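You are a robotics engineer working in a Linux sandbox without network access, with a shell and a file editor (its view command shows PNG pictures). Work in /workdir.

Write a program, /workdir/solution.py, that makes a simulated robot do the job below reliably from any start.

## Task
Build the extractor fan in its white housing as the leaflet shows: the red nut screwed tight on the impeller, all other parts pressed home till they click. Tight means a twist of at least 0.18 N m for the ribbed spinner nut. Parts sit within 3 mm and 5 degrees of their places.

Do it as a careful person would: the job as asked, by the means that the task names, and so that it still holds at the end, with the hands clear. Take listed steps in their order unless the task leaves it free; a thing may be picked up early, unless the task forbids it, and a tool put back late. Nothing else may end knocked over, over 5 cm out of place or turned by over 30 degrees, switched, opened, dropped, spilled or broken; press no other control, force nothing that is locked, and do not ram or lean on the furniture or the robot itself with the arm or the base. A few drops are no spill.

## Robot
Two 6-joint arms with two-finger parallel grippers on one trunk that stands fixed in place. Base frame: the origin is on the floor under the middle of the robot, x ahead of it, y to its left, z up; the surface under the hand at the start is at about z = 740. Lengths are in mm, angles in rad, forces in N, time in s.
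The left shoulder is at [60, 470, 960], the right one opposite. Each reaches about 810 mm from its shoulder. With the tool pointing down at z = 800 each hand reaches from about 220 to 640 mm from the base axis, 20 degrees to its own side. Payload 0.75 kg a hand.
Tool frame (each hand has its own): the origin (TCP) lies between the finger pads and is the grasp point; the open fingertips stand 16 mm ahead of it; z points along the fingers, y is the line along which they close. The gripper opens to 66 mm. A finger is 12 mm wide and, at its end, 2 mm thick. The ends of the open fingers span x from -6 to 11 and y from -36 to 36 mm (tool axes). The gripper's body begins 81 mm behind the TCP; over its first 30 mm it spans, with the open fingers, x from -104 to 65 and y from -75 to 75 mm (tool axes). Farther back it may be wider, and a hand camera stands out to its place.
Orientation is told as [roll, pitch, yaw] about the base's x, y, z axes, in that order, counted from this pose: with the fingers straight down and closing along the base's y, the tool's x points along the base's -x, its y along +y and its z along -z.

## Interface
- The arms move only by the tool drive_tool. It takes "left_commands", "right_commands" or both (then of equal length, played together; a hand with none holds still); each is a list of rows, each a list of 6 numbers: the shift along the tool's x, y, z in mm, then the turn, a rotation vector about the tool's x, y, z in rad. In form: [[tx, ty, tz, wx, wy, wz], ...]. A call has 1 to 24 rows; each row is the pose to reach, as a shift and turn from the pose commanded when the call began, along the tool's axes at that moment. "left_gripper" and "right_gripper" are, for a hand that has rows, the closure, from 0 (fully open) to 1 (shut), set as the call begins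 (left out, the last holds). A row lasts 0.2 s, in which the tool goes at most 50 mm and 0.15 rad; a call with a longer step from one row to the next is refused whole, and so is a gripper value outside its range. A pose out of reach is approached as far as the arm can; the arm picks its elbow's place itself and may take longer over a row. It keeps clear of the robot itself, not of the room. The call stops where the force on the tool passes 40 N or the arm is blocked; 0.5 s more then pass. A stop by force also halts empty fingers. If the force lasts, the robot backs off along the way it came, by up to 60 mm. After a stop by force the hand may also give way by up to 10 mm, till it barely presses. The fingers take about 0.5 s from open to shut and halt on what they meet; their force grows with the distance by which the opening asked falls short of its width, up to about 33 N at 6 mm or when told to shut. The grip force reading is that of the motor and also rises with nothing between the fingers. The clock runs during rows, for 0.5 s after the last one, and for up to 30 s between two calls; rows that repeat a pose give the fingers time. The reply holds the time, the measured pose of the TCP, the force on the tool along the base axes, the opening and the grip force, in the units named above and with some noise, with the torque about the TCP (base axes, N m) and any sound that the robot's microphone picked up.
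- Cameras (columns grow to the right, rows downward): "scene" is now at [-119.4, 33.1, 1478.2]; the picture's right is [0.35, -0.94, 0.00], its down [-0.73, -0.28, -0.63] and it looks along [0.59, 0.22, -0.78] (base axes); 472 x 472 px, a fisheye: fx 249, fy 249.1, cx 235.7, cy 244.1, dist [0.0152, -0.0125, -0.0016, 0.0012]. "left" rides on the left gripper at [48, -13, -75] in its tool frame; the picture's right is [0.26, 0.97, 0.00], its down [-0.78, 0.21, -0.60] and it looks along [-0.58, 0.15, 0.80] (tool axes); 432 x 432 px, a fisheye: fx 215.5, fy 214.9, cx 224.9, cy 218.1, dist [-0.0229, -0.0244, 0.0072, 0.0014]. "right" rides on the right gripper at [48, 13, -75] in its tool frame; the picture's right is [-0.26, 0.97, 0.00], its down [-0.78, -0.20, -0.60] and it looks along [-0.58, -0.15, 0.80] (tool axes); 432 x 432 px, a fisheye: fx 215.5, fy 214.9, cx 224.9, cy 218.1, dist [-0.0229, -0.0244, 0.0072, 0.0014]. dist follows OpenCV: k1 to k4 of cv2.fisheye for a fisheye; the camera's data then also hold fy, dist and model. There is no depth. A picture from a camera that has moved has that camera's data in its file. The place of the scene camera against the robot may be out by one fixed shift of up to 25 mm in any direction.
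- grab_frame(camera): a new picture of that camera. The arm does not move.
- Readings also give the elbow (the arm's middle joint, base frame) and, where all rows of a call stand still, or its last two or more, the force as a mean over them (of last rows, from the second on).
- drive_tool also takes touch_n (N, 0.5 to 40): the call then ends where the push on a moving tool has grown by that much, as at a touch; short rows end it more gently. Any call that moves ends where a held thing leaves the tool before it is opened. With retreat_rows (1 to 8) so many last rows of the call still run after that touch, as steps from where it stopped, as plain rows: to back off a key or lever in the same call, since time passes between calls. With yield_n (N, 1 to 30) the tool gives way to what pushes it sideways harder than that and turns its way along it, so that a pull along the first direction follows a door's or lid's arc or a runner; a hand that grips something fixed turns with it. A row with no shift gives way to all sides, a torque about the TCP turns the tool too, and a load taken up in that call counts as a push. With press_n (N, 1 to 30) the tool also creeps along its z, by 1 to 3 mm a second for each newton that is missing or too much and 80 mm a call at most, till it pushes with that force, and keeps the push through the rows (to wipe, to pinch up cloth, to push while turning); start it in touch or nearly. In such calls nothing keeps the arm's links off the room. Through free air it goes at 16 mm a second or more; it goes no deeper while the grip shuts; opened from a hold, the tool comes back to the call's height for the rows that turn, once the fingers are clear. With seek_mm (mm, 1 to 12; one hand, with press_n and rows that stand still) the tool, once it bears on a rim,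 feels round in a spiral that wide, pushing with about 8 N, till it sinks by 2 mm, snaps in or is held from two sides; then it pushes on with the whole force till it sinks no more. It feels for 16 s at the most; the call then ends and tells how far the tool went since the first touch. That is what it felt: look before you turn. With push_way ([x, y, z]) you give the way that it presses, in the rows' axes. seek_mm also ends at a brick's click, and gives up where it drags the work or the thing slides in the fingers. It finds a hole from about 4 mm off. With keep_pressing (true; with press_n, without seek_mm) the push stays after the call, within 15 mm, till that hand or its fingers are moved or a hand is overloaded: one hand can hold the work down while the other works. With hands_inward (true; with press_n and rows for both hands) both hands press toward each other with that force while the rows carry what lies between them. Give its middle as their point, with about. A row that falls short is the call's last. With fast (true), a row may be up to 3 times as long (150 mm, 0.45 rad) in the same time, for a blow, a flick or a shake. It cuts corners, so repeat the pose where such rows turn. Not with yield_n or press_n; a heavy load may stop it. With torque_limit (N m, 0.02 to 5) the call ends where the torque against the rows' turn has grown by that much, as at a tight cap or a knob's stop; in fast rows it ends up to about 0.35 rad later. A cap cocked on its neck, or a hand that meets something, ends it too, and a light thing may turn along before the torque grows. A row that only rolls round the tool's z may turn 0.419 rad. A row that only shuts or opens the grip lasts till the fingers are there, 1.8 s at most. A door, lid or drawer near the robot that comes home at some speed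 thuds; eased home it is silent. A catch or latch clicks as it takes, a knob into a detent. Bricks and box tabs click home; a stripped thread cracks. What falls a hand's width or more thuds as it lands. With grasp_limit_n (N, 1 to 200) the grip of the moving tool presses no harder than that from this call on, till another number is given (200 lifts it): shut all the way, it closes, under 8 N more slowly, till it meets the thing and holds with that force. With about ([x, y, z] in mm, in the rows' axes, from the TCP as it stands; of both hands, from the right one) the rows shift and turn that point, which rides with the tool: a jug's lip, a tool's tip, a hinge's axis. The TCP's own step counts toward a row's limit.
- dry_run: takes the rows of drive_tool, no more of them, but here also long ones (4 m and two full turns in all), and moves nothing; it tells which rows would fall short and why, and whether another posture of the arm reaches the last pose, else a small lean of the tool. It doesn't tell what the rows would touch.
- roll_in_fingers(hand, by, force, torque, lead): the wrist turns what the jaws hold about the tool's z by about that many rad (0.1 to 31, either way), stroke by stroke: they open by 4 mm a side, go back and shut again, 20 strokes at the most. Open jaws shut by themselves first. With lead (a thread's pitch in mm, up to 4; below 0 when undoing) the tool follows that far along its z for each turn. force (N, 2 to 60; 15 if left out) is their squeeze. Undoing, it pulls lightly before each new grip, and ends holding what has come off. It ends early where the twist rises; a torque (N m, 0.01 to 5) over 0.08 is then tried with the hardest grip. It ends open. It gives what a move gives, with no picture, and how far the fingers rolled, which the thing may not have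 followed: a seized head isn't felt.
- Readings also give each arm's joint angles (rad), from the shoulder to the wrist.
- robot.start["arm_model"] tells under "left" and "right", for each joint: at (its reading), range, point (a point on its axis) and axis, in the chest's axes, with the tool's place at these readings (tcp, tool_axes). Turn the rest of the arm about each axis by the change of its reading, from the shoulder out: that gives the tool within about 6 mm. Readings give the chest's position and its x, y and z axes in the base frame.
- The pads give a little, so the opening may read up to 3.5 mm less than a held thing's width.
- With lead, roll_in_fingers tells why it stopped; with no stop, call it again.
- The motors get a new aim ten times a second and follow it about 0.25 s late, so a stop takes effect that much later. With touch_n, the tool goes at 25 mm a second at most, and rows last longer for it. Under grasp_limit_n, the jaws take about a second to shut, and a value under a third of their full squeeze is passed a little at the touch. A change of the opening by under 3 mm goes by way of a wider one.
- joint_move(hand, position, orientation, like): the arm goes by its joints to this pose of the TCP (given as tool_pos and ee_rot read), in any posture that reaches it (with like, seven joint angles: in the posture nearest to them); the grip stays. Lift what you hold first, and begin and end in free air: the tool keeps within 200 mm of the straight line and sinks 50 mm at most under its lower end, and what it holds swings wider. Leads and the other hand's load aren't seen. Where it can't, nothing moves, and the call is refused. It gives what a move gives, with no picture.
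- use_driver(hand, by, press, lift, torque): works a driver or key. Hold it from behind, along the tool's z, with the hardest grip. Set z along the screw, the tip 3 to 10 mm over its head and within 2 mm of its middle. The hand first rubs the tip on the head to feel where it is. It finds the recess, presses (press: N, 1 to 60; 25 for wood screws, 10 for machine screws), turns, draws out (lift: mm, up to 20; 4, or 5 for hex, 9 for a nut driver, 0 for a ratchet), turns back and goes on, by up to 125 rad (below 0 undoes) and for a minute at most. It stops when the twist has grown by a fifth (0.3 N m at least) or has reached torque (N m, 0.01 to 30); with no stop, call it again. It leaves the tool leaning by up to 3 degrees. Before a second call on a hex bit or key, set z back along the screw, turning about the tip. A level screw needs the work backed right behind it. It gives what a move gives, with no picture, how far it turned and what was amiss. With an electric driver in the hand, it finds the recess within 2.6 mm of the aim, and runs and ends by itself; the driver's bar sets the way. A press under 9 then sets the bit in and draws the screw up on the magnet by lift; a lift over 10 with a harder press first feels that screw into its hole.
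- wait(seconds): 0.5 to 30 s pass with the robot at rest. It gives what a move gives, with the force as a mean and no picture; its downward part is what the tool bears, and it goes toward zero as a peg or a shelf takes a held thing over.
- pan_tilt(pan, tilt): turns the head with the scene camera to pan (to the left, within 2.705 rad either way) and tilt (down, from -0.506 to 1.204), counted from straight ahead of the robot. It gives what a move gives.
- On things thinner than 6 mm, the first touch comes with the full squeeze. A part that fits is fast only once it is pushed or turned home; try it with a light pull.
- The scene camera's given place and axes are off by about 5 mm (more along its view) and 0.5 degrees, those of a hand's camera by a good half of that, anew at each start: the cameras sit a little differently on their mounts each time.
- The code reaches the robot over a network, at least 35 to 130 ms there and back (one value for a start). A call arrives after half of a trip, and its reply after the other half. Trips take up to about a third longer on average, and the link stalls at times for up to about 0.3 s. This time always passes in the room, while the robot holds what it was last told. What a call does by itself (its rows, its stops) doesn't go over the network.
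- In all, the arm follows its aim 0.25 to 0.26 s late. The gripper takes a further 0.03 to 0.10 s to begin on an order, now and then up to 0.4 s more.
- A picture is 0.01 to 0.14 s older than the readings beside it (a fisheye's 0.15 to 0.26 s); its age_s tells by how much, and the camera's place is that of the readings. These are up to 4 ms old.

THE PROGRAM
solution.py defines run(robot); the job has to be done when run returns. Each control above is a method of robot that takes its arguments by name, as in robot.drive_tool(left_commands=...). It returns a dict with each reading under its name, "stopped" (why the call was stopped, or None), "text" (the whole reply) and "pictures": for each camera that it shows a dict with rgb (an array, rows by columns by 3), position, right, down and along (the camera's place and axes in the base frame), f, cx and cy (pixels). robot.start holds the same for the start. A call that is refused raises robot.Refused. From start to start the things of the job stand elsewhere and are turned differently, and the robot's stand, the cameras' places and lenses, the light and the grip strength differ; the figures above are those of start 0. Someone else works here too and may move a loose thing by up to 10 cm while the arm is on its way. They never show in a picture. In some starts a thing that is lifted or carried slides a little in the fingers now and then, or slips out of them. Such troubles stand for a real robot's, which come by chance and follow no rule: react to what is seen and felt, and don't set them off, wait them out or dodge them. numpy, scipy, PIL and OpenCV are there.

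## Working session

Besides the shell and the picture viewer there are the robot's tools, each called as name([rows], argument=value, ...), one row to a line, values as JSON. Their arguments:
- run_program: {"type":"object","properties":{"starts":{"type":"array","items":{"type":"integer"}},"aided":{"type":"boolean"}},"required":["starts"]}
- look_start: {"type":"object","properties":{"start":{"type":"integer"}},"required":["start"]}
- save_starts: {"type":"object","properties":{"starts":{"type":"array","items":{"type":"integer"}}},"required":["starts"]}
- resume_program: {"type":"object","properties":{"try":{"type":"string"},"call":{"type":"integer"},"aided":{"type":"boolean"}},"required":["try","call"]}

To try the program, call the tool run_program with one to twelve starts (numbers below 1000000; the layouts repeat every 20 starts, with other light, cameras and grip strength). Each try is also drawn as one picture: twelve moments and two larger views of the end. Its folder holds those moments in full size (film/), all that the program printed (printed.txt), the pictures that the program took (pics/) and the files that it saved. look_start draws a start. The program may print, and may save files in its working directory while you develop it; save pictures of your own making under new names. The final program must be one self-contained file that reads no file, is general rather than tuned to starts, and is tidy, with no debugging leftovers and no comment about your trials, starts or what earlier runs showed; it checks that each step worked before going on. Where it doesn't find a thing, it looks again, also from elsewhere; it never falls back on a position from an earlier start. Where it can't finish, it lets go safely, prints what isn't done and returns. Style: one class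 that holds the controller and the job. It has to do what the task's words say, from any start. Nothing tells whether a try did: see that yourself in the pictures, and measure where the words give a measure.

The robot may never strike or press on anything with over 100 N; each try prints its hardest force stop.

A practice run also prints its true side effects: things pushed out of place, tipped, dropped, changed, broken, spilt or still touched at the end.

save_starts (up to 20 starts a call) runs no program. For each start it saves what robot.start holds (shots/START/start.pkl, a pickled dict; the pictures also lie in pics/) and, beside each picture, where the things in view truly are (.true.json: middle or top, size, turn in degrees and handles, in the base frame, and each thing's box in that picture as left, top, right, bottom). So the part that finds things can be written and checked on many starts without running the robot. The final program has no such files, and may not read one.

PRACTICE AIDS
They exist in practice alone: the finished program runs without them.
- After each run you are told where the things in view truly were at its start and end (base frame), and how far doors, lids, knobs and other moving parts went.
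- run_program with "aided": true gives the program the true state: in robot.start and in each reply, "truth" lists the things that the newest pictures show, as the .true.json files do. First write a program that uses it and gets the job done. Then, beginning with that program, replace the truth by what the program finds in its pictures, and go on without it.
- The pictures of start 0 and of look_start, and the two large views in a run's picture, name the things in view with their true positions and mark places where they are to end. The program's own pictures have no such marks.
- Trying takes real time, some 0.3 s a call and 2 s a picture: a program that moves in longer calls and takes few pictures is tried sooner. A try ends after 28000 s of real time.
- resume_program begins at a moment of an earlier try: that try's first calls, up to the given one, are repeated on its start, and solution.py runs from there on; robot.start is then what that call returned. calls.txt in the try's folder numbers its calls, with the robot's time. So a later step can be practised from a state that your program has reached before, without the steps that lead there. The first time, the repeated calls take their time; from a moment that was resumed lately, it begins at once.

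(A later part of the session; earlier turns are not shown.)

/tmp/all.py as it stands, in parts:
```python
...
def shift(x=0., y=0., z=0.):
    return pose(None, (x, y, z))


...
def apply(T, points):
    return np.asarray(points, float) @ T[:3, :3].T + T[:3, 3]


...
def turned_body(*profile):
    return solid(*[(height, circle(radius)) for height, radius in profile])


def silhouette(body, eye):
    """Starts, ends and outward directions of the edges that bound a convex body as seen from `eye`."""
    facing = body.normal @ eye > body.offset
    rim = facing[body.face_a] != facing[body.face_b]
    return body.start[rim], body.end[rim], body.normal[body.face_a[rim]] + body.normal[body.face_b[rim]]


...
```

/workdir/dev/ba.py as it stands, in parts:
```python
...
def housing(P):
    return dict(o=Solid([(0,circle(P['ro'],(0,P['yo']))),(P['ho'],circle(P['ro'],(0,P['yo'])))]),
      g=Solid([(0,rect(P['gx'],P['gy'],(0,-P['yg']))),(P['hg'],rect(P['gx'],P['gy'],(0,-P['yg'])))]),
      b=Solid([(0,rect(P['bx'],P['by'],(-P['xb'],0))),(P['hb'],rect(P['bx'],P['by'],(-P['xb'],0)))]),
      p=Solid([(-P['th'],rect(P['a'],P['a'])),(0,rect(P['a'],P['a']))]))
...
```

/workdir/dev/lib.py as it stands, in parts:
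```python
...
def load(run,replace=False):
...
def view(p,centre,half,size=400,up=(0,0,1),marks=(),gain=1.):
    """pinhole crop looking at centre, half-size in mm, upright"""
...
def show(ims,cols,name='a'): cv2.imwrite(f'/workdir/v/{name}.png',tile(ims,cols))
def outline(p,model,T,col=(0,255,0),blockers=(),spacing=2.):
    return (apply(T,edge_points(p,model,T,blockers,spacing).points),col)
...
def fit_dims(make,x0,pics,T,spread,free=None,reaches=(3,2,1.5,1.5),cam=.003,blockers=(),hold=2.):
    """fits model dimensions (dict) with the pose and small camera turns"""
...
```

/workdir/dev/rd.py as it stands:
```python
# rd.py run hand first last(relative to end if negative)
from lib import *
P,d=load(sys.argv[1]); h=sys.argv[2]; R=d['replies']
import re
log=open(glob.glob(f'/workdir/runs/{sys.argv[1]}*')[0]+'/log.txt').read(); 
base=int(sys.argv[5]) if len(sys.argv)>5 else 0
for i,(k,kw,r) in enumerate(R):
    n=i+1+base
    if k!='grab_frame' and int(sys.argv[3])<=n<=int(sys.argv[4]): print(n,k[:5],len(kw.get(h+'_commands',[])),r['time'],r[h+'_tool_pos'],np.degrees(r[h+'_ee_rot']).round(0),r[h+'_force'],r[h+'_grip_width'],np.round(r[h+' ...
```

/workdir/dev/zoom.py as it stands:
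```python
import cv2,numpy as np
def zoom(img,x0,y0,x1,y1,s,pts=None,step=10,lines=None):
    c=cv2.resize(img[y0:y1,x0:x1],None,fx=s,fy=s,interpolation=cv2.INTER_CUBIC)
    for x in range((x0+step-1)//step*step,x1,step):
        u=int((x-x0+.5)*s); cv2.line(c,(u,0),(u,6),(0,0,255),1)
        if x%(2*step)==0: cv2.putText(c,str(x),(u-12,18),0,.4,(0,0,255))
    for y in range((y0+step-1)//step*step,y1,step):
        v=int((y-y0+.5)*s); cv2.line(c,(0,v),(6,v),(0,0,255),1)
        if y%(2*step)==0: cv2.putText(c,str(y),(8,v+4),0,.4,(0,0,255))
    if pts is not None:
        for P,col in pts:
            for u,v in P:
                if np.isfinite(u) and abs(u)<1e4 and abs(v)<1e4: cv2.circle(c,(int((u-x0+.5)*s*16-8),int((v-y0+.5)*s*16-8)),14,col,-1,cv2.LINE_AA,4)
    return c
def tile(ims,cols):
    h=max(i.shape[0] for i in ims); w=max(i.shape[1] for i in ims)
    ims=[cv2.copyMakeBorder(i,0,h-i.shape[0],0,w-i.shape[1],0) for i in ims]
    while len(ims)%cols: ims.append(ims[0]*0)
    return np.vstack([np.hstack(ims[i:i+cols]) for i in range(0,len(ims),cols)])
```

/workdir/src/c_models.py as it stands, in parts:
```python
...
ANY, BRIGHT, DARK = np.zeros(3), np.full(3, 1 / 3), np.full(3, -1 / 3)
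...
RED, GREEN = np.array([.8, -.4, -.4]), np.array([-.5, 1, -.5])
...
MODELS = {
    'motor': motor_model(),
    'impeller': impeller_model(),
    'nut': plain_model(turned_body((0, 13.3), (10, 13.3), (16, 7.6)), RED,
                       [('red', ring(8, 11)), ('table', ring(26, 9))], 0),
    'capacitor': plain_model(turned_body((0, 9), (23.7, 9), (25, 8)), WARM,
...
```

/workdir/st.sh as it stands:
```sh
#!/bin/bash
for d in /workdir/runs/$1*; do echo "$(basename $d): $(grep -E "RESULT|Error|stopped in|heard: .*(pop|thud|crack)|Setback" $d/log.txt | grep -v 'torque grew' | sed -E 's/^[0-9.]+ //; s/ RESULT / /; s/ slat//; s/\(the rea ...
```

```bash
cd /workdir && ./st.sh 037
```

```text
037_start1: c120 motor 1;c183 impeller 1;c202 Setback the nut was not found;c296 Setback the nut is not on the shaft;c326 Setback the nut was not found;c344 Setback the nut was not found;c362 Setback the nut was not found;
037_start12: c117 motor 1;c177 impeller 1; c238 !! heard: pop; c315 !! stopped in row 11 (right hand): the held thing left the tool; c327 !! stopped in row 5 (right hand): the held thing left the tool; c342 !! stopped in row 13 (right hand): the held thing left the tool; c350 !! stopped in row 4 (right hand): the held thing left the tool; c578 !! stopped in row 5 (right hand): the held thing left the tool; c631 !! heard: pop; c721 !! heard: snap | stopped in row 13 (right hand): the held thing left the tool; c729 !! heard: pop; c737 !! heard: pop; c1191 !! heard: pop; c1212 !! heard: pop;c1260 nut 1;c1389 capacitor 2;c1430 timer 3;c1470 switch 4;c1505 cover 5;c1604 Setback the first could not be picked up;c1703 Setback the first could not be picked up;c1802 Setback the first could not be picked up;c1898 Setback the first could not be picked up;c2000 Setback the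 first could not be picked up;
037_start13: c98 Setback the motor was not found;c116 Setback the motor was not found;c134 Setback the motor was not found;c152 Setback the motor was not found;c170 Setback the motor was not found;
037_start14: c119 motor 1;c170 impeller 1; c228 !! heard: pop; c475 !! heard: pop; c536 !! heard: pop; c586 !! stopped in row 2 (right hand): the held thing left the tool; c587 !! stopped in row 1 (right hand): the held thing left the tool;c614 nut 1;c726 capacitor 2;c768 timer 3;c807 switch 4;c848 cover 5;c962 Setback the first could not be picked up;c1065 Setback the first could not be picked up;c1163 Setback the first could not be picked up;c1274 Setback the first could not be picked up;c1369 Setback the first could not be picked up;
037_start3: c120 motor 1;c169 impeller 1;c219 Setback the nut is not on the shaft;c249 Setback the nut was not found;c267 Setback the nut was not found;c285 Setback the nut was not found;c303 Setback the nut was not found;
037_start5: c125 motor 1;c177 impeller 1;c235 Setback the nut is not on the shaft;c267 Setback the nut was not found;c285 Setback the nut was not found;c303 Setback the nut was not found;c321 Setback the nut was not found;
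037_start6: c118 motor 1;c165 impeller 1;c217 Setback the nut is not on the shaft;c248 Setback the nut was not found;c266 Setback the nut was not found;c284 Setback the nut was not found;c302 Setback the nut was not found;
037_start7: c121 motor 1;c174 impeller 1;c216 Setback the nut is not on the shaft;c246 Setback the nut was not found;c264 Setback the nut was not found;c282 Setback the nut was not found;c300 Setback the nut was not found;
```

```bash
cd /workdir; for s in 1 3 5 6 7; do echo "== $s"; grep -v -E "housing (left|right)|calibrated|align| go |watch|spot" runs/037_start$s/log.txt | sed -n '/gripped nut/,/not on the shaft/p' | cut -d' ' -f2- | tr -s ' ' | cut -c1-140 | grep -v "checkpoint" | awk '/picture/{p=p $3 $4 " "; next} {print p $0; p=""}' | tail -22; done
```

```text
== 1
50left 51right c245 measure nut 0.62 35 [ 0.4 0.46 0.37 0.07 -0.17 -0. ] T[ 0.3 2.3 32.5 -1.1 1.2 19.3] [14, 21, 13, 21]
c251 settled right 4 [ 0.4 -0.49 -0.84 -0.08 -0. 0.03]
c252 lower 0.00 [ 1.62 0.89 14.45 0.05 -0.53 0.02] 25.40
c253 lower 0.00 [-2.62 -1.11 10.48 -0.19 0.52 -0.1 ] 25.40
c254 lower 0 [ 1.07 0.38 10.24 0.12 -0.41 0. ] 25.40
 truth nut 580 0 830 y-86 t0
52left 53right c260 measure nut 0.49 39 [ 0.74 0.6 -0.93 -0.39 0.42 0. ] T[ 0.7 0.6 16.1 -0.4 0.4 0. ] [19]
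c261 settled right 0 [-1.1 -0.25 0.12 -1.82 0.82 0.07]
c263 stroke None False 23.40 [ 3.26 1.23 -0.95]
c265 settled right 0 [ 0.57 0.46 -0.99 -1.88 0.58 -0.11]
c267 stroke None False 23.40 [ 1.13 0.87 -1.71]
c272 settled right 3 [ 0.73 -0.34 -0.24 -1.68 0.96 -0.07]
c274 stroke None False 23.60 [ 1.34 0.72 -1.72]
c277 settled right 1 [-0.68 0.75 -1.04 -1.62 1.24 0.17]
c279 stroke None False 23.40 [ 1.52 0.69 -0.94]
c282 settled right 1 [-0.35 -0.07 -0.65 -1.37 1.09 -0.24]
c284 stroke None False 23.60 [ 0.33 0.6 -1.87]
c289 settled right 3 [-0.16 0.27 -0.19 -1.66 1.28 -0.34]
c291 stroke None False 23.60 [ 0.05 0.48 -3.19]
 truth nut 580 0 829 y-11 t0
54left 55right c296 measure nut 0.30 21 [-0.19 0.5 0.06 -0.02 0.04 0. ] T[-0.2 0.5 14.9 -0. 0. 0. ] [6]
c296 Setback the nut is not on the shaft
== 3
c184 gripped nut 23.50
c192 settled right 1 [-0.67 0.21 2.62 0.13 -0.16 0.14]
 truth nut 581 1 841 y25 t1
39left 40right c197 measure nut 0.53 26 [ 0.55 -0.25 -0.29 2.29 1.28 0. ] T[ 0.5 0.8 28.5 0.8 3.1 95.3] [13, 8, 10, 13]
 truth nut 581 1 842 y25 t1
41left 42right c203 measure nut 0.59 29 [-0.33 0.17 0.71 0.84 0.24 -0. ] T[ 0.8 0.2 29.5 1.3 4. 95.1] [9, 11, 9, 17]
c208 settled right 4 [ 0.12 0.23 -0.02 0.22 -0.24 0.22]
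c209 lower 0.00 [-0.73 -0.22 10.78 -0.2 -0.14 -0.37] 24.30
c210 lower 0 [-0.92 0.6 8.92 0.12 0.12 -0.23] 23.80
c211 lower 0 [-0.8 0.43 8.51 0.25 0.01 -0.34] 23.80
c212 lower 0.00 [-0.01 -0.38 7.79 0. -0.18 -0.02] 23.80
c213 lower 0.00 [ 0.19 -0.59 7.36 -0.15 -0.03 -0.3 ] 23.80
 truth nut 580 0 830 y31 t0
43left 44right c219 measure nut 0.30 23 [ 0.1 -0.1 -0.32 -0.05 0.07 -0. ] T[ 0.1 -0.1 16.7 -0.1 0.1 -0. ] [6]
c219 Setback the nut is not on the shaft
== 5
c200 gripped nut 23.00
c209 settled right 2 [ 0.06 0.58 0.2 0.07 0.14 -0.18]
 truth nut 580 1 843 y-14 t1
42left  truth nut 581 1 843 y-14 t1
43right c214 measure nut 0.46 21 [ 0.58 0.35 0.57 0.43 -0.21 -0. ] T[-0.6 0.1 31.6 0.4 0.2 97.4] [9, 5, 11, 10]
 truth nut 581 1 844 y-13 t1
44left 45right c220 measure nut 0.54 26 [-0.69 0.01 -0.25 3.16 3.7 -0.08] T[-0.4 -0.5 31.8 -0.4 5.6 97.2] [8, 4, 14, 5]
c225 settled right 3 [ 0.47 0.04 1.06 0.21 -0.21 -0.06]
c226 lower 0.00 [-1.34 -0.58 10.02 0.14 0.07 -0.03] 23.50
c227 lower 0 [-0.09 0.1 7.83 0.09 -0.08 -0.2 ] 23.70
c228 lower 0 [ 0.01 -0.24 7.46 0.04 -0.29 0.36] 23.70
c229 lower 0.00 [ 0.21 -0.32 7.14 0.07 -0.15 -0.03] 23.70
 truth nut 580 0 830 y-14 t0
46left 47right c235 measure nut 0.22 16 [ 0.04 -0.25 -0.94 -0.18 0.15 -0. ] T[ 0. -0.3 16.1 -0.2 0.1 -0. ] [3]
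c235 Setback the nut is not on the shaft
== 6
c180 gripped nut 24.10
c188 settled right 1 [-0.07 -0.75 -1.18 -0.23 -0.08 -0.24]
 truth nut 580 1 846 y0 t0
39left 40right c193 measure nut 0.49 22 [-0.18 0.27 2.06 0.07 0.06 0. ] T[-0.4 0.8 34.5 0.3 0. 53.6] [10, 9, 6, 7]
 truth nut 580 1 847 y0 t0
41left 42right c199 measure nut 0.51 24 [-1.09 -0.12 -0.22 0.21 5.19 -0.02] T[-1. 0.1 34.7 -1.9 5. 53.7] [9, 10, 12, 7]
c209 settled right 8 [ 0.55 -0.06 2.17 0.12 -0.21 0.07]
c210 lower 0.00 [-0.17 0.45 10.62 -0.03 0.1 -0.15] 23.80
c211 lower 0.00 [-0.03 0.44 10.54 0.18 -0.02 0.24] 23.80
 truth nut 580 0 830 y-16 t0
43left 44right c217 measure nut 0.33 25 [ 0.19 0.34 -0.8 -0.14 0.22 0. ] T[ 0.2 0.3 16.2 -0.1 0.2 0. ] [8]
c217 Setback the nut is not on the shaft
== 7
c187 gripped nut 24.10
c193 settled right 0 [-0.12 0.39 2. 0.08 -0.33 0.07]
 truth nut 581 0 842 y-43 t0
39left  truth nut 580 0 842 y-43 t0
40right c198 measure nut 0.51 32 [ 4.64 2.72 -1.1 1.04 -1.74 0.02] T[ 4.3 3.1 27.8 1.1 -1.4 14.7] [10, 16, 12, 0]
41left 42right c204 measure nut 0.52 33 [-0.12 -0.09 -0.13 -0.77 0.76 0. ] T[ 3.9 3.4 27.8 0.2 -0.8 14.9] [17, 6, 12, 10]
c207 settled right 2 [ 0.29 0.42 1.18 0.17 0.11 -0.26]
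c208 lower 0.00 [ 0.66 -0.69 9.54 -0.02 0.03 -0.37] 25.10
c209 lower 0 [-0.38 -0.3 6.52 0.25 0.09 -0.07] 25.10
c210 lower 0 [ 1.24 -0.26 6.06 0. -0.22 -0.15] 25.10
 truth nut 565 -38 807 y7 t130
43left 44right c216 measure nut 0.05 4 [-0.31 0.33 0.98 -0.03 -0.03 -0. ] T[-0.3 0.3 18. -0. -0. -0. ] [0]
c216 Setback the nut is not on the shaft
```

```bash
cd /workdir/dev && cat > t22.py <<'E'
from lib import *
ims=[]
m=MODELS['nut']
for run,idx,z in (('037_start5',(46,47),7),('037_start3',(43,44),7.3),('037_start7',(39,40),None),('037_start5',(44,45),None)):
    P,d=load(run); b=d['b']
    for i in idx:
        p=P[i]
        T=b.housing@shift(0,0,9+z) if z else p.tools['right']@P[idx[1]+1].held['right'][1]
        ims.append(view(p,apply(T,[0,0,8]),28,370,marks=[outline(p,m,T,spacing=2.5)],gain=1.3))
show(ims,4)
E
python3 t22.py
```

```text
(no output)
```

View /workdir/v/a.png

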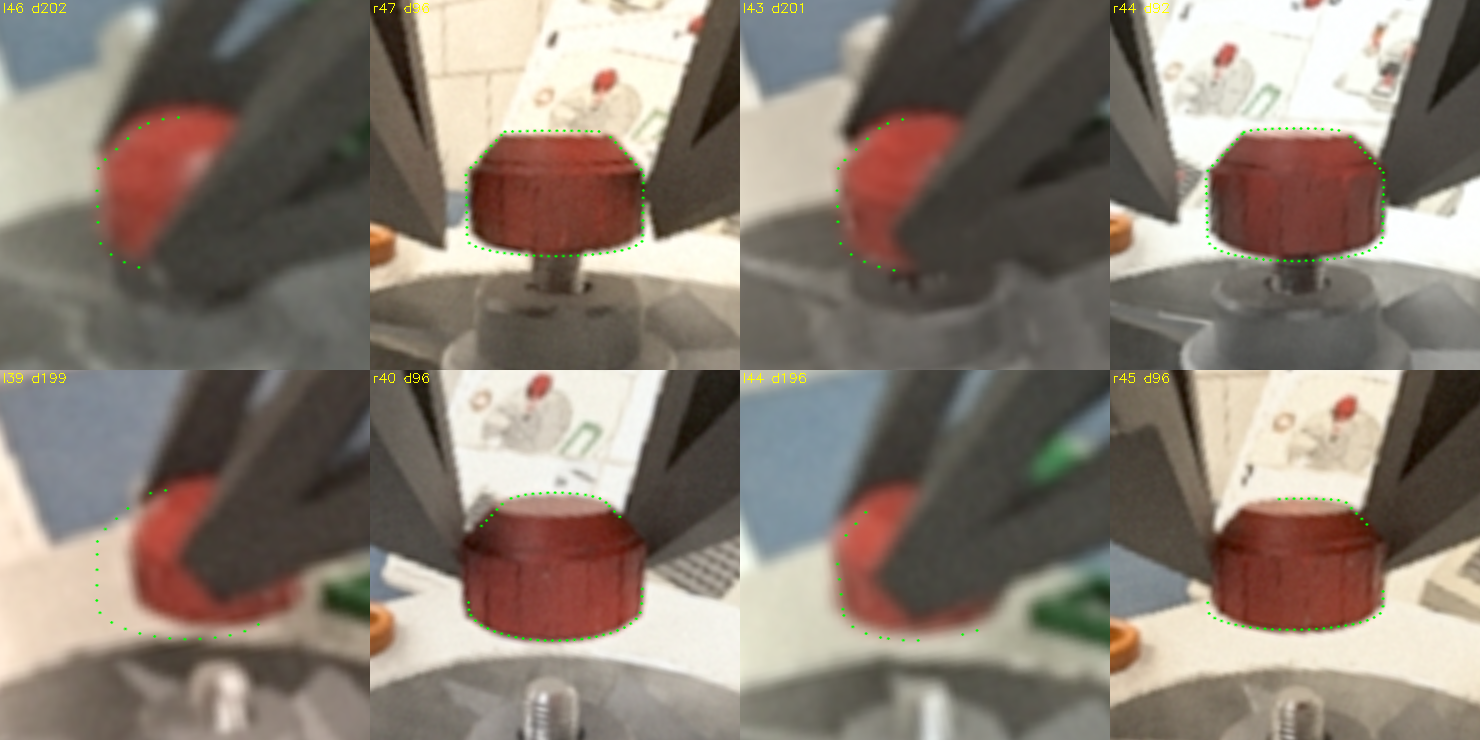

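```bash
cd /workdir/dev && cat > t23.py <<'E'
from lib import *
def mk(col):
  def make(x):
    body=turned_body((0,x['r']-x['b']),(x['b'],x['r']),(x['h1'],x['r']),(x['h'],x['t']))
    return Record(edges=lambda eye:[(*silhouette(body,eye),col)],bodies=[body])
  return make
for cname,col in (('RED',RED),('ANY',ANY)):
  for run,idx in (('037_start5',(46,47)),('037_start3',(43,44)),('037_start6',(43,44)),('037_start1',(52,53)),('037_start1',(54,55))):
    P,d=load(run); b=d['b']; T=b.housing@shift(0,0,16.5)
    print(cname,run,end=' ')
    fit_dims(mk(col),dict(r=13,b=1,h1=10,h=16,t=7.6),[P[idx[1]]],T,np.array([.3,.3,2,1e-6,1e-6,1e-6]),reaches=(4,3,2,2,1.5))
E
python3 t23.py; cd ..; python3 - <<'E'
import json,glob
for f in glob.glob('/workdir/shots/0/pics/*scene.true.json'):
    for t in json.load(open(f))['things']:
        if 'nut' in t['name'] or 'motor' in t['name']: print(t)
E
for s in 12 14; do echo "== $s"; grep -v -E "housing (left|right)|calibrated|align| go |watch|spot|settled|picture" runs/037_start$s/log.txt | sed -n '/gripped nut/,/RESULT nut/p' | grep -v "stroke None" | cut -d' ' -f2- | tr -s ' ' | cut -c1-110 | sed 's/\[.*T\[/T[/' | awk '{printf "%s | ",$0} END{print ""}' | cut -c1-5200; done
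```

```text
RED 037_start5 r=12.47(0.33) b=1.14(1.49) h1=10.60(1.00) h=15.45(0.54) t=7.74(0.99) | at [574.99   0.18 821.19] yaw -0.0 rms 0.28
RED 037_start3 r=12.86(0.33) b=0.85(0.92) h1=10.43(0.73) h=15.65(0.44) t=8.23(0.46) | at [582.72  -6.1  822.83] yaw -0.6 rms 0.24
RED 037_start6 r=12.95(0.49) b=1.53(1.11) h1=10.15(1.02) h=16.00(0.52) t=7.76(0.77) | at [585.3   -2.98 821.87] yaw -0.3 rms 0.25
RED 037_start1 {'name': 'fan motor', 'centre': [433.0, 157.0, 776.0], 'size': [42.0, 42.0, 72.0], 'yaw': -91.0, 'tilt': 0, 'foot_top_z': [740.0, 812.0], 'box': [258, 236, 270, 253]}
{'name': 'ribbed spinner nut', 'centre': [580.0, -434.0, 748.0], 'size': [26.0, 26.0, 16.0], 'yaw': -77.0, 'tilt': 0, 'foot_top_z': [740.0, 756.0], 'box': [406, 258, 412, 265]}
== 12
c201 gripped nut 23.50 |  truth nut 581 1 840 y-67 t1 | c213 measure nut 0.48 24 T[ 0.9 0.1 27.4 -0.8 4. 50.4] [11, 4, 10, 7] |  truth nut 581 2 841 y-67 t1 | c219 measure nut 0.69 34 T[ 0.6 0.9 29. -0.4 3.6 50.6] [23, 18, 15, 20] | c223 lower 0.00 [-0.93 0.11 10.15 0.01 0.14 -0.3 ] 24.90 | c224 lower 0 [-0.46 0.02 8.36 0.37 0.02 0.38] 24.90 | c225 lower 0 [ 0.11 -0.07 7.65 0.26 -0.1 -0.28] 24.90 | c226 lower 0 [-0.26 -0.14 7.51 0.04 0.06 0.01] 24.90 | c227 lower 0.00 [ 0.72 -0.08 7.54 -0.07 -0.19 -0.16] 24.90 | c229 checkpoint nutin |  truth nut 580 0 830 y-68 t0 | c233 measure nut 0.35 24 T[ 0.4 0.1 16.2 -0.3 0.3 0. ] [8] |  c238 !! heard: pop |  truth impeller 581 1 802 y-150 t0; motor 580 0 787 y-110 t0; nut 580 0 829 y-78 t0 | c275 measure nut 0.44 24 T[ 1.4 0. 16. -0.1 0.5 0. ] [10] |  c315 !! stopped in row 11 (right hand): the held thing left the tool; the commanded pose is now the measured  |  truth impeller 580 -1 802 y86 t0; motor 580 0 787 y131 t0; nut 580 0 829 y-57 t0 | c320 measure nut 0.41 31 T[ 2.1 0.7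 15. -0.1 0.1 -0. ] [12] |  c327 !! stopped in row 5 (right hand): the held thing left the tool; the commanded pose is now the measured o |  c342 !! stopped in row 13 (right hand): the held thing left the tool; the commanded pose is now the measured  |  c350 !! stopped in row 4 (right hand): the held thing left the tool; the commanded pose is now the measured o |  truth impeller 580 1 802 y-96 t0; motor 580 0 787 y-51 t0; nut 580 0 829 y102 t0 | c370 measure nut 0.45 30 T[ 1.1 -0.1 15.2 0.1 0.2 0. ] [13] |  truth impeller 580 0 801 y-26 t0; motor 580 0 786 y19 t0; nut 580 0 827 y80 t0 | c415 measure nut 0.51 32 T[ 1.9 -0.1 13.7 0. 0.5 0. ] [16] |  truth impeller 581 -1 802 y96 t0; motor 580 0 787 y141 t0; nut 580 0 828 y60 t0 | c464 measure nut 0.55 41 T[ 1.9 -0.2 14.3 0. 0.3 0. ] [22] |  truth impeller 581 0 802 y149 t0; motor 580 0 787 y-166 t0; nut 580 0 828 y48 t0 | c513 measure nut 0.47 36 T[ 0.3 0. 14.6 -0.2 -0. 0. ] [17] |  truth impeller 580 1 802 y-107 t0; motor 580 0 787 y-63 t0; nut 580 0 827 y35 t0 | c557 measure nut 0.57 46 T[ 1.1 0.1 14. 0. 0.2 0. ] [26] |  c578 !! stopped in row 5 (right hand): the held thing left the tool; the commanded pose is now the measured o |  truth impeller 579 0 802 y12 t0; motor 580 0 787 y58 t0; nut 580 0 827 y133 t0 | c605 measure nut 0.46 33 T[ 1.7 -0.5 13.7 0. 0.2 -0. ] [15] |  c610 !! heard: snap |  c631 !! heard: pop |  truth impeller 580 1 802 y-88 t0; motor 580 0 787 y-42 t0; nut 580 0 826 y-152 t0 | c651 measure nut 0.51 37 T[ 1.3 -0.4 12.9 0.1 0.2 0. ] [18] |  truth impeller 579 0 802 y10 t0; motor 580 0 787 y55 t0; nut 580 0 826 y-109 t0 | c698 measure nut 0.43 27 T[ 1.4 -0.4 12.9 0.1 0.3 0. ] [11] |  c721 !! heard: snap | stopped in row 13 (right hand): the held thing left the tool; the commanded pose is now |  c729 !!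 heard: pop |  c730 !! heard: snap |  c737 !! heard: pop |  truth impeller 580 -1 802 y41 t0; motor 580 0 787 y54 t0; nut 580 0 826 y-120 t0 | c750 measure nut 0.49 33 T[ 1.3 -0.4 12.8 0. 0.1 -0. ] [16] |  truth impeller 579 -2 802 y62 t0; motor 580 0 787 y47 t0; nut 580 0 826 y-135 t0 | c796 measure nut 0.37 23 T[ 0.7 -0.4 12.8 0.1 0.3 0. ] [8] |  truth impeller 579 -2 802 y51 t0; motor 580 0 787 y37 t0; nut 580 0 826 y-146 t0 | c833 measure nut 0.42 26 T[ 1.2 -0.6 13.2 0.1 0.4 0. ] [10] |  truth impeller 579 -2 802 y40 t0; motor 580 0 787 y24 t0; nut 580 0 826 y-159 t0 | c879 measure nut 0.37 24 T[ 0.6 -0.6 12.9 -0. 0.2 0. ] [8] |  truth impeller 579 -1 802 y21 t0; motor 580 0 787 y6 t0; nut 580 0 826 y-179 t0 | c925 measure nut 0.45 28 T[ 1. -0.4 12.7 -0. 0.4 -0. ] [12] |  truth impeller 579 -1 802 y8 t0; motor 580 0 787 y-7 t0; nut 580 0 826 y166 t0 | c966 measure nut 0.39 24 T[ 1.2 -0.5 12.6 0.2 0.4 -0. ] [9] |  truth impeller 579 -1 802 y-5 t0; motor 580 0 787 y-20 t0; nut 580 0 826 y151 t0 | c1008 measure nut 0.46 30 T[ 1.4 -0.4 12.7 -0.1 0.3 0. ] [13] |  truth impeller 579 0 802 y-25 t0; motor 580 0 787 y-40 t0; nut 580 0 826 y130 t0 | c1050 measure nut 0.35 22 T[ 1. -0.5 12.8 0.1 0.4 -0. ] [7] |  truth impeller 578 0 802 y-38 t0; motor 580 0 787 y-53 t0; nut 580 0 826 y115 t0 | c1092 measure nut 0.49 31 T[ 0.9 -0.7 12.7 0.1 0.3 0. ] [15] |  truth impeller 579 -1 802 y5 t0; motor 580 0 787 y-10 t0; nut 580 0 826 y157 t0 | c1135 measure nut 0.52 44 T[ 0.8 -0.2 13.4 -0. 0.1 -0. ] [22] | c1149 checkpoint nutdown |  c1158 !! stopped in row 7 (right hand): the torque grew by the amount asked; the commanded pose is now the me | c1158 stroke 0.15 True 24.10 [3.44 1.41 1.96] |  truth impeller 581 1 801 y-119 t0; motor 580 0 786 y-134 t0; nut 580 0 825 y6 t0 | c1160 nut n6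 m-134 i-119 D140 z817.0 | c1169 stroke 0.15 False 23.20 [-1.49 -0.33 -0.99] |  truth impeller 581 1 802 y-123 t0; motor 580 0 787 y-137 t0; nut 580 0 826 y-20 t0 | c1171 nut n-20 m-137 i-123 D117 z818.0 |  c1178 !! heard: snap | c1180 stroke 0.15 False 22.70 [ 0.46 0.22 -1.97] |  truth impeller 581 1 801 y-142 t0; motor 580 0 786 y-141 t0; nut 580 0 825 y-59 t0 | c1182 nut n-59 m-141 i-142 D82 z817.0 |  c1191 !! heard: pop | c1191 stroke 0.15 False 24.10 [-1.43 -0.18 -0.68] |  truth impeller 581 0 802 y-145 t0; motor 580 0 787 y-143 t0; nut 580 0 826 y-92
== 14
c185 gripped nut 22.90 |  truth nut 581 1 842 y-98 t0 | c196 measure nut 0.53 26 T[ 0.6 0.5 29.7 -1.6 1.1 14.7] [13, 11, 12, 12] |  truth nut 582 0 842 y-99 t1 |  truth nut 582 0 842 y-99 t0 | c202 measure nut 0.56 28 T[ 1.3 -0.5 29.4 -2.3 2.1 14.4] [10, 10, 14, 15] | c210 lower 0.00 [ 0.03 0.21 11.73 -0.05 -0.12 0.19] 23.80 | c211 lower 0 [-0.22 -0.12 8.21 0.21 0.06 -0.32] 23.80 | c212 lower 0 [0.57 0.18 7.61 0.09 0.11 0.27] 23.50 | c213 lower 0 [ 0.62 0.21 7.61 -0.05 -0.25 -0.14] 23.50 | c214 lower 0.00 [ 0.02 -0.02 7.01 0.03 0.07 -0.1 ] 23.50 | c215 lower 0.00 [ 0.18 -0.08 5.79 -0.01 -0.08 0.21] 23.50 | c217 checkpoint nutin |  truth nut 580 0 830 y-102 t0 | c221 measure nut 0.48 34 T[ 0.2 -0.2 17. -0. 0.2 -0. ] [16] |  c228 !! heard: pop |  truth impeller 580 2 802 y-122 t0; motor 580 1 787 y-140 t0; nut 580 0 829 y-102 t0 |  truth nut 580 1 829 y-102 t0 | c258 measure nut 0.57 33 T[ 1.3 0.3 16.2 -0. 0.2 -0. ] [18] |  truth impeller 582 0 802 y174 t0; motor 580 0 787 y155 t0; nut 580 0 828 y-101 t0 | c300 measure nut 0.63 38 T[ 1.5 -0.4 15.2 -0.1 0.3 0. ] [24] |  truth impeller 580 -1 802 y122 t1; motor 580 0 787 y101 t1; nut 580 -1 827 y-99 t1 |  truth nut 580 -1 827 y-100 t1 | c351 measure nut 0.64 37 T[ 1.1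 -0.9 14. 0. 0.2 0. ] [23] |  truth impeller 579 -2 802 y24 t1; motor 580 -1 787 y5 t1; nut 580 -2 827 y-79 t1 |  truth nut 580 -1 827 y-79 t1 | c401 measure nut 0.67 39 T[ 1.6 -1.6 13.2 0.1 0.3 -0. ] [26] |  truth impeller 580 1 802 y-81 t1; motor 580 0 787 y-102 t1; nut 580 -1 826 y-68 t1 |  truth impeller 580 1 802 y-80 t1; nut 580 -1 826 y-67 t1 | c449 measure nut 0.63 33 T[ 1. -1.1 12.2 -0. 0.3 0. ] [20] |  c470 !! heard: snap |  c475 !! heard: pop |  c490 !! heard: snap |  truth impeller 580 -1 801 y123 t0; motor 580 0 786 y161 t0; nut 580 0 824 y-59 t0 | c495 measure nut 0.47 23 T[ 0.8 0.4 10.2 -0.1 0.2 0. ] [10] |  truth nut 580 0 823 y74 t0 | c529 measure nut 0.43 13 T[-0.1 0.1 9.5 -0. 0. 0. ] [5] |  c536 !! heard: pop |  c541 !! heard: snap |  truth impeller 580 -1 801 y120 t0; motor 580 0 786 y158 t0; nut 580 0 823 y-59 t0 | c546 measure nut 0.52 15 T[-0.2 0.3 9. -0.1 0. 0. ] [7] | c559 checkpoint nutdown |  c566 !! stopped in row 5 (right hand): the torque grew by the amount asked; the commanded pose is now the mea | c566 stroke 0.15 True 24.10 [ 2.72 1.26 -1.03] |  truth impeller 580 -1 801 y109 t0; motor 580 0 786 y147 t0; nut 580 0 822 y145 t0 | c568 nut n145 m147 i109 D-2 z814.0 |  c577 !! stopped in row 6 (right hand): the torque grew by the amount asked; the commanded pose is now the mea | c577 stroke 0.15 True 0.00 [-0.86 10.01 12.97] | c579 nut n145 m147 i109 D-2 z814.0 |  c586 !! stopped in row 2 (right hand): the held thing left the tool; the commanded pose is now the measured o |  c587 !! stopped in row 1 (right hand): the held thing left the tool; the commanded pose is now the measured o |  c588 !! stopped in row 7 (right hand): the torque grew by the amount asked; the commanded pose is now the mea | c588 stroke 0.35 True 0.00 [ 7.14 -0.47 14.22]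 | c590 nut n145 m147 i109 D-2 z814.0 |  c599 !! stopped in row 6 (right hand): the torque grew by the amount asked; the commanded pose is now the mea | c599 stroke 0.35 True 22.90 [-0.26 0.13 1.42] |  truth impeller 580 -1 801 y94 t0; motor 580 0 786 y133 t0; nut 580 0 822 y124 t0 | c601 nut n124 m133 i94 D-9 z814.0 | c607 stroke 0.35 False 24.10 [ 2.78 0.31 -0.47] |  truth impeller 580 -1 801 y79 t0; motor 580 0 786 y118 t0; nut 580 0 822 y106 t0 | c609 nut n106 m118 i79 D-12 z814.0 | c613 measure nut 0.67 24 T[0.6 0.1 8.4 0. 0.1 0. ] [16] | c614 RESULT nut 1 | Traceback (most recent call last):
  File "/workdir/dev/t23.py", line 11, in <module>
    fit_dims(mk(col),dict(r=13,b=1,h1=10,h=16,t=7.6),[P[idx[1]]],T,np.array([.3,.3,2,1e-6,1e-6,1e-6]),reaches=(4,3,2,2,1.5))
    ~~~~~~~~^^^^^^^^^^^^^^^^^^^^^^^^^^^^^^^^^^^^^^^^^^^^^^^^^^^^^^^^^^^^^^^^^^^^^^^^^^^^^^^^^^^^^^^^^^^^^^^^^^^^^^^^^^^^^^^^
  File "/workdir/dev/lib.py", line 49, in fit_dims
    m=make(x); E=[match_edges(p,edge_points(p,m,T,blockers,2.),reach) for p in pics]
                  ~~~~~~~~~~~^^^^^^^^^^^^^^^^^^^^^^^^^^^^^^^^^^^^^^^^
  File "/tmp/all.py", line 341, in match_edges
    profile = sum(sample(picture.rgb, line + k * aside) for k in (-1, 0, 1)) / 3
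              ~~~^^^^^^^^^^^^^^^^^^^^^^^^^^^^^^^^^^^^^^^^^^^^^^^^^^^^^^^^^^^
  File "/tmp/all.py", line 341, in <genexpr>
    profile = sum(sample(picture.rgb, line + k * aside) for k in (-1, 0, 1)) / 3
                  ~~~~~~^^^^^^^^^^^^^^^^^^^^^^^^^^^^^^^
  File "/tmp/all.py", line 234, in sample
    return cv2.remap(image, pixels[..., 0], pixels[..., 1], cv2.INTER_LINEAR)
           ~~~~~~~~~^^^^^^^^^^^^^^^^^^^^^^^^^^^^^^^^^^^^^^^^^^^^^^^^^^^^^^^^^
cv2.error: OpenCV(4.12.0) /io/opencv/modules/imgproc/src/imgwarp.cpp:1703: error: (-215:Assertion failed) !_map1.empty() in function 'remap'
```

```bash
cd /workdir && grep -E "stroke|heard|measure nut|left the tool" runs/037_start12/log.txt | sed -n '3,95p' | cut -d' ' -f2- | tr -s ' ' | sed -E 's/stroke None False//; s/\[.*T\[/T[/; s/!! stopped in.*tool;.*/LEFT/; s/!! heard: //' | cut -c1-48 | paste - - - | column -t -s$'\t'; grep "calibrated" runs/037_start12/log.txt | tail -1 | cut -c1-200; python3 dev/rd.py 037_start12 right 234 246 | cut -c1-150;  python3 dev/rd.py 037_start12 right 797 812 | cut -c1-150
```

```text
82.8 c59 calibrated [ 2.29 -2.34  0.79 -0.01] [-1.97 -0.   -0.23  4.26 -0.45 -0.05] [-1.15 -0.97 -2.09] [ 0.34 -0.12 -0.19 -1.95  1.5   0.7 ] [ 1.64 -2.87  1.72] [3.04 2.78 1.82 1.35 2.36 3.46 2.33 3.
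234 drive 5 303.2 [579.6, -6.3, 845.7] [ -3. -54.  75.] [-13.4, -8.6, 3.7] 33.9 [0.99 0.97 0.61] 
235 drive 2 304.2 [582.6, -8.1, 845.2] [ -2. -54.  73.] [-15.4, -8.4, 2.8] 33.9 [1.   0.95 0.62] 
236 drive 2 305.1 [583.4, -7.4, 845.4] [ -2. -54.  74.] [-10.0, -7.7, 4.1] 33.9 [1.   0.95 0.63] 
237 drive 2 306.1 [583.5, -7.3, 845.7] [ -2. -54.  74.] [1.3, 1.7, 2.6] 24.9 [1.   0.95 0.62] 
238 drive 13 309.4 [575.5, -3.6, 838.8] [  1. -52.   9.] [-12.7, -21.5, 6.1] 25.2 [1.02 0.9  0.68] 
239 drive 1 310.4 [575.5, -3.6, 838.6] [  1. -52.   9.] [-3.0, -7.3, 6.4] 34.2 [1.02 0.9  0.69] 
240 drive 13 313.8 [587.1, -8.0, 845.0] [ -3. -54.  75.] [-14.4, -7.1, 3.1] 34.2 [1.01 0.92 0.64] 
241 drive 2 314.8 [582.8, -6.1, 846.8] [ -1. -53.  74.] [14.5, 9.3, -5.0] 34.2 [1.   0.92 0.65] 
242 drive 2 315.8 [582.6, -6.4, 846.3] [ -1. -53.  74.] [-4.8, -3.8, 0.6] 23.8 [1.   0.92 0.65] 
243 drive 13 319.0 [574.9, -2.7, 838.9] [  2. -51.  10.] [-12.8, -20.5, 6.6] 23.5 [1.01 0.91 0.67] 
244 drive 1 320.0 [574.9, -2.8, 838.6] [  1. -50.   9.] [-13.7, -21.7, 6.7] 33.6 [1.02 0.9  0.68] 
245 drive 13 323.2 [586.4, -6.5, 846.3] [ -1. -53.  73.] [-17.6, -9.2, 3.2] 33.6 [1.02 0.89 0.66] 
246 drive 2 324.2 [581.6, -5.2, 846.2] [ -1. -52.  74.] [15.9, 9.9, -6.2] 33.6 [1.01 0.9  0.67] 
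797 drive 14 1162.8 [581.9, -6.9, 845.3] [ -0. -53.  73.] [-15.3, -8.8, 3.5] 33.6 [1.01 0.92 0.66] 
798 drive 2 1163.7 [582.2, -4.0, 844.8] [ -1. -53.  73.] [-13.2, -9.5, 2.9] 33.6 [1.02 0.9  0.66] 
799 drive 2 1164.7 [583.8, -5.9, 843.6] [ -1. -53.  73.] [-2.2, -0.8, 2.7] 33.6 [1.02 0.9  0.66] 
800 drive 2 1165.7 [583.8, -4.7, 845.0] [ -1. -53.  73.] [8.6, 6.5, 0.4] 23.8 [1.02 0.9  0.66] 
801 drive 13 1168.9 [574.6, -0.2, 839.1] [  3. -51.   9.] [-11.4, -17.1, 4.3] 23.5 [1.01 0.91 0.65] 
802 drive 1 1169.9 [574.6, -0.4, 839.2] [  2. -51.   9.] [-7.1, -11.2, 4.5] 34.4 [1.02 0.9  0.66] 
803 drive 14 1173.4 [583.8, -6.9, 844.2] [ -1. -53.  73.] [-14.3, -7.9, 2.9] 34.4 [1.01 0.91 0.66] 
804 drive 2 1174.4 [583.8, -6.2, 845.6] [ -0. -54.  73.] [6.8, 4.6, -0.3] 25.2 [1.01 0.91 0.66] 
805 drive 13 1177.7 [573.9, 0.0, 839.6] [  3. -51.   8.] [-10.0, -14.7, 4.8] 24.9 [1.01 0.92 0.65] 
806 drive 1 1178.6 [573.7, -0.2, 839.4] [  3. -51.   8.] [-7.4, -12.4, 4.8] 33.9 [1.01 0.92 0.65] 
807 drive 14 1182.1 [583.7, -7.5, 844.6] [  1. -54.  72.] [-13.9, -8.8, 4.5] 33.9 [1.01 0.92 0.66] 
808 drive 2 1183.1 [582.5, -4.6, 844.8] [ -1. -53.  73.] [-12.9, -9.3, 3.3] 33.9 [1.01 0.91 0.66] 
809 drive 2 1184.1 [583.0, -5.7, 842.3] [ -1. -53.  73.] [-4.2, -1.5, 2.3] 33.9 [1.02 0.91 0.65] 
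810 drive 2 1185.1 [582.0, -6.0, 842.4] [  0. -53.  72.] [-3.0, -2.8, -0.6] 23.8 [1.02 0.91 0.66] 
811 drive 13 1188.3 [574.0, 0.4, 836.6] [  3. -51.   8.] [-11.6, -18.3, 5.0] 23.5 [1.02 0.9  0.66] 
812 drive 1 1189.3 [574.6, 0.3, 837.7] [  3. -51.   9.] [-4.6, -9.4, 4.1] 33.6 [1.02 0.9  0.66] bash: column: command not found
```

```bash
cd /workdir && grep -E "stroke|heard|measure nut|left the tool" runs/037_start12/log.txt | sed -n '3,110p' | cut -d' ' -f2- | tr -s ' ' | sed -E 's/stroke None False//; s/\[.*T\[/T[/; s/!! stopped in.*tool;.*/LEFT/; s/!! heard: //' | cut -c1-40 | paste -d'|' - - - - ; echo; grep -E "stroke|heard|measure nut" runs/028_start0/log.txt | sed -n '3,42p' | cut -d' ' -f2- | tr -s ' ' | sed -E 's/stroke None False//; s/\[.*T\[/T[/; s/!! heard: //' | cut -c1-40 | paste -d'|' - - - -; grep -E "truth.*nut" runs/028_start0/log.txt | cut -c1-120 | head -12
```

```text
c219 measure nut 0.69 34 T[ 0.6 0.9 29. |c233 measure nut 0.35 24 T[ 0.4 0.1 16.2| c238 pop|c238  25.20 [ 4.72 -3.24 -1.36]
c243  23.50 [ 3.71 -2.23 -1.52]|c251  25.20 [ 3.82 -2.77 -1.88]|c258  24.10 [ 4.07 -3.1 -2.13]|c263  23.80 [ 3.83 -2.94 -2.72]
c270  25.20 [ 4.47 -2.05 -1.15]|c275 measure nut 0.44 24 T[ 1.4 0. 16. -|c279  23.80 [ 3.14 -1.98 -0.51]|c287  24.90 [ 1.89 -2.86 -9.61]
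c295  24.90 [ 5.98 -2.73 0.45]|c301  23.50 [ 4.54 -3.97 -0.05]|c307  24.90 [ 5.34 -4.49 -1.56]| c315 LEFT
c315  9.00 [7.79 3.11 9.62]|c320 measure nut 0.41 31 T[ 2.1 0.7 15. | c327 LEFT|c327  11.20 [ 0.78 6.84 28.73]
c335  0.00 [12.01 -1.41 23.66]| c342 LEFT|c342  13.40 [12.56 -4.19 11.54]| c350 LEFT
c350  11.20 [-0.66 4.36 29.64]|c358  23.80 [ 5.83 -0.84 -1.7 ]|c365  24.90 [ 6.69 -0.89 3.48]|c370 measure nut 0.45 30 T[ 1.1 -0.1 15.
c377  23.50 [ 6.83 -0.81 4.81]|c382  24.60 [ 4.83 -0.54 1.65]|c390  24.10 [ 5.9 -0.76 3.73]|c398  23.50 [5.77 0.06 0.74]
c404  24.90 [ 5.78 -0.44 1.92]|c410  23.50 [ 4.49 -0.49 2.16]|c415 measure nut 0.51 32 T[ 1.9 -0.1 13.|c422  23.80 [6.56 0.13 6.52]
c429  24.60 [5.15 0.28 0.85]|c437  23.50 [ 6.99 -0.74 5.17]|c443  24.90 [6.56 0.31 3.45]|c451  23.50 [ 6. -1.27 4.66]
c459  21.30 [ 7.72 -0.93 8.84]|c464 measure nut 0.55 41 T[ 1.9 -0.2 14.|c470  23.50 [ 5.87 -0.65 2.88]|c478  23.20 [5.24 0.04 3.24]
c486  21.60 [7.47 0.49 6.44]|c494  23.50 [6.63 0.03 5.73]|c500  23.50 [ 8.09 -1.93 6.59]|c508  23.50 [ 7.84 -1.15 7.58]
c513 measure nut 0.47 36 T[ 0.3 0. 14.6 |c517  23.50 [ 6.3 -0.1 3.39]|c522  24.90 [ 5.52 -0.95 2.91]|c529  23.50 [7.8 0.32 4.33]
c536  23.80 [ 5.33 -0.54 2.12]|c544  24.90 [7.74 0.45 3.69]|c552  23.00 [ 8.34 -1.33 7.71]|c557 measure nut 0.57 46 T[ 1.1 0.1 14. 
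c564  0.00 [10.58 2.74 17.73]|c571  24.90 [ 8.44 -0.73 6.01]| c578 LEFT|c578  0.00 [ 3.53 7.13 18.9 ]
c585  23.20 [6.87 0.12 7.21]|c593  24.60 [5.53 0.59 0.36]|c600  23.80 [5.73 1.16 4.42]|c605 measure nut 0.46 33 T[ 1.7 -0.5 13.
 c610 snap|c610  23.50 [5.88 0.89 3.4 ]|c615  23.20 [6.05 1. 3.36]|c623  0.00 [12.3 1.17 15.9 ]
 c631 pop|c631  24.60 [ 4.19 -0.34 1.78]|c639  23.80 [8.68 1.35 4.86]|c646  23.50 [ 7.68 -0.12 3.72]
c651 measure nut 0.51 37 T[ 1.3 -0.4 12.|c658  0.00 [11.33 0.7 17.02]|c664  24.90 [ 3.83 0.1 -0.5 ]|c672  23.50 [6.88 0.45 4.74]
c679  24.90 [6.2 1.6 1.08]|c687  23.50 [ 8.54 -1.36 6.04]|c693  23.80 [4.68 0.07 2.52]|c698 measure nut 0.43 27 T[ 1.4 -0.4 12.
c705  24.90 [ 6.76 -0.03 3.9 ]|c713  23.20 [ 8.14 -0.13 10.13]| c721 snap | stopped in row 13 (right ha|c721  12.00 [9.75 3.44 9.45]
 c729 pop|c729  24.90 [1.16 3.15 9.63]| c730 snap| c737 pop
c737  23.50 [-2.75 -0.09 2.03]|c745  21.30 [4.25 1.48 8.16]|c750 measure nut 0.49 33 T[ 1.3 -0.4 12.|c757  23.50 [2.73 2.98 3.68]
c765  23.50 [3.62 1.07 3.06]|c772  24.90 [1.74 2.09 0.42]|c778  23.50 [2.05 2.97 0.18]|c785  24.60 [1.96 0.96 0.97]
c791  24.40 [2.57 0.96 0.02]|c796 measure nut 0.37 23 T[ 0.7 -0.4 12.|c801  23.50 [3.46 0.56 1.88]|c805  24.90 [2.85 0.87 2.68]
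c811  23.50 [ 2.72 1.16 -0.29]|c818  23.80 [3.54 1.74 0.62]|c824  24.90 [2.96 0.06 1.4 ]|c828  23.50 [3.63 0.72 1.66]
c833 measure nut 0.42 26 T[ 1.2 -0.6 13.|c836  24.60 [3.78 0.95 1.45]|c844  23.80 [3.5 0.21 1.35]|c852  23.80 [4.96 0.57 2.12]

c209 measure nut 0.63 38 T[-0.3 -1.7 31.|c223 measure nut 0.64 55 T[-0.1 0. 16.5 |c228  24.80 [ 0.06 0.55 -3.29]|c234  23.60 [1.82 0.57 0.14]
c239  23.20 [ 2.84 0.98 -0.84]|c243  24.80 [ 2.12 0.69 -0.61]|c249  24.80 [1.35 0.6 0.37]|c254  23.60 [ 2.84 1.1 -0.44]
c259 measure nut 0.47 33 T[ 0.3 -0.5 14.|c263  23.20 [ 0.77 0.56 -1.24]|c268  24.40 [ 2.94 0.94 -0.56]|c273  25.20 [1.39 0.74 1.15]
c278  23.60 [ 0.85 0.71 -2.16]|c283  24.40 [2.83 0.81 0.81]|c287  24.80 [2.04 0.9 1.11]|c292 measure nut 0.54 38 T[-0.3 -0.3 13.
c296  23.60 [3.48 1.31 1.26]|c300  23.20 [ 1.83 0.97 -0.54]|c308  24.80 [ 1.89 0.74 -0.38]|c316  24.80 [2.1 0.96 0.82]
c320  23.60 [ 0.77 0.88 -0.48]|c328  24.80 [ 0.63 0.72 -2.59]|c333 measure nut 0.50 35 T[-0.2 -0.3 12.|c337  24.00 [3.39 1.21 0.12]
c341  23.20 [ 2.18 0.73 -1.94]|c346  24.80 [ 2.52 0.83 -1.62]|c353  24.40 [ 1.2 1.03 -2.83]|c358  23.60 [ 2.87 1.03 -0.18]
c362  24.40 [ 3.3 1.02 -0.59]|c367 measure nut 0.44 31 T[ 0.4 -0.2 11.|c370  24.80 [ 2.24 1.08 -0.1 ]|c374  23.60 [ 2.74 1.04 -1.81]
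c382  24.80 [3.03 1.2 2.33]|c386  24.00 [2.29 0.91 0.04]|c390  23.20 [ 1.41 0.78 -1.15]|c398  24.80 [ 1.07 0.65 -1.83]
c403 measure nut 0.47 33 T[-0.2 -0.3 10.|c409  23.60 [2.19 0.82 0.94]|c415  23.20 [ 4.27 1.14 -0.75]|c420  24.80 [ 1.31 0.79 -1.32]
   truth nut 580 -2 842 y-15 t0
   truth nut 580 -2 843 y-15 t0
   truth nut 580 -1 843 y-15 t0
   truth nut 580 -1 844 y-15 t0
   truth nut 580 0 830 y-14 t0
   truth nut 580 0 828 y-11 t0
   truth nut 580 0 827 y1 t0
   truth nut 580 0 826 y16 t0
   truth nut 580 0 825 y22 t0
   truth nut 580 0 823 y15 t0
   truth nut 580 0 823 y132 t0
   truth impeller 580 1 801 y-87 t0; motor 580 0 786 y-76 t0; nut 580 0 823 y104 t0
```

```bash
cd /workdir/dev && cat > t22.py <<'E'
from lib import *
ims=[]
m=MODELS['nut']
P,d=load('037_start12'); b=d['b']
idx=[p.index for p in P if p.hand=='right' and 'nut' in p.places and p.places['nut'][2,3]>800]
print(idx)
for i in [idx[k] for k in (0,1,4,9,13,16)]:
    ims.append(view(P[i],apply(b.housing,[0,0,12]),38,490,gain=1.5))
show(ims,3)
E
python3 t22.py
```

```text
[51, 53, 55, 57, 59, 61, 63, 65, 67, 69, 71, 73, 75, 77, 79, 81, 83, 85, 87, 89, 91, 93, 94, 95, 96, 106, 107, 108, 109, 111, 112, 113, 114, 116, 117, 118, 119, 121]
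```

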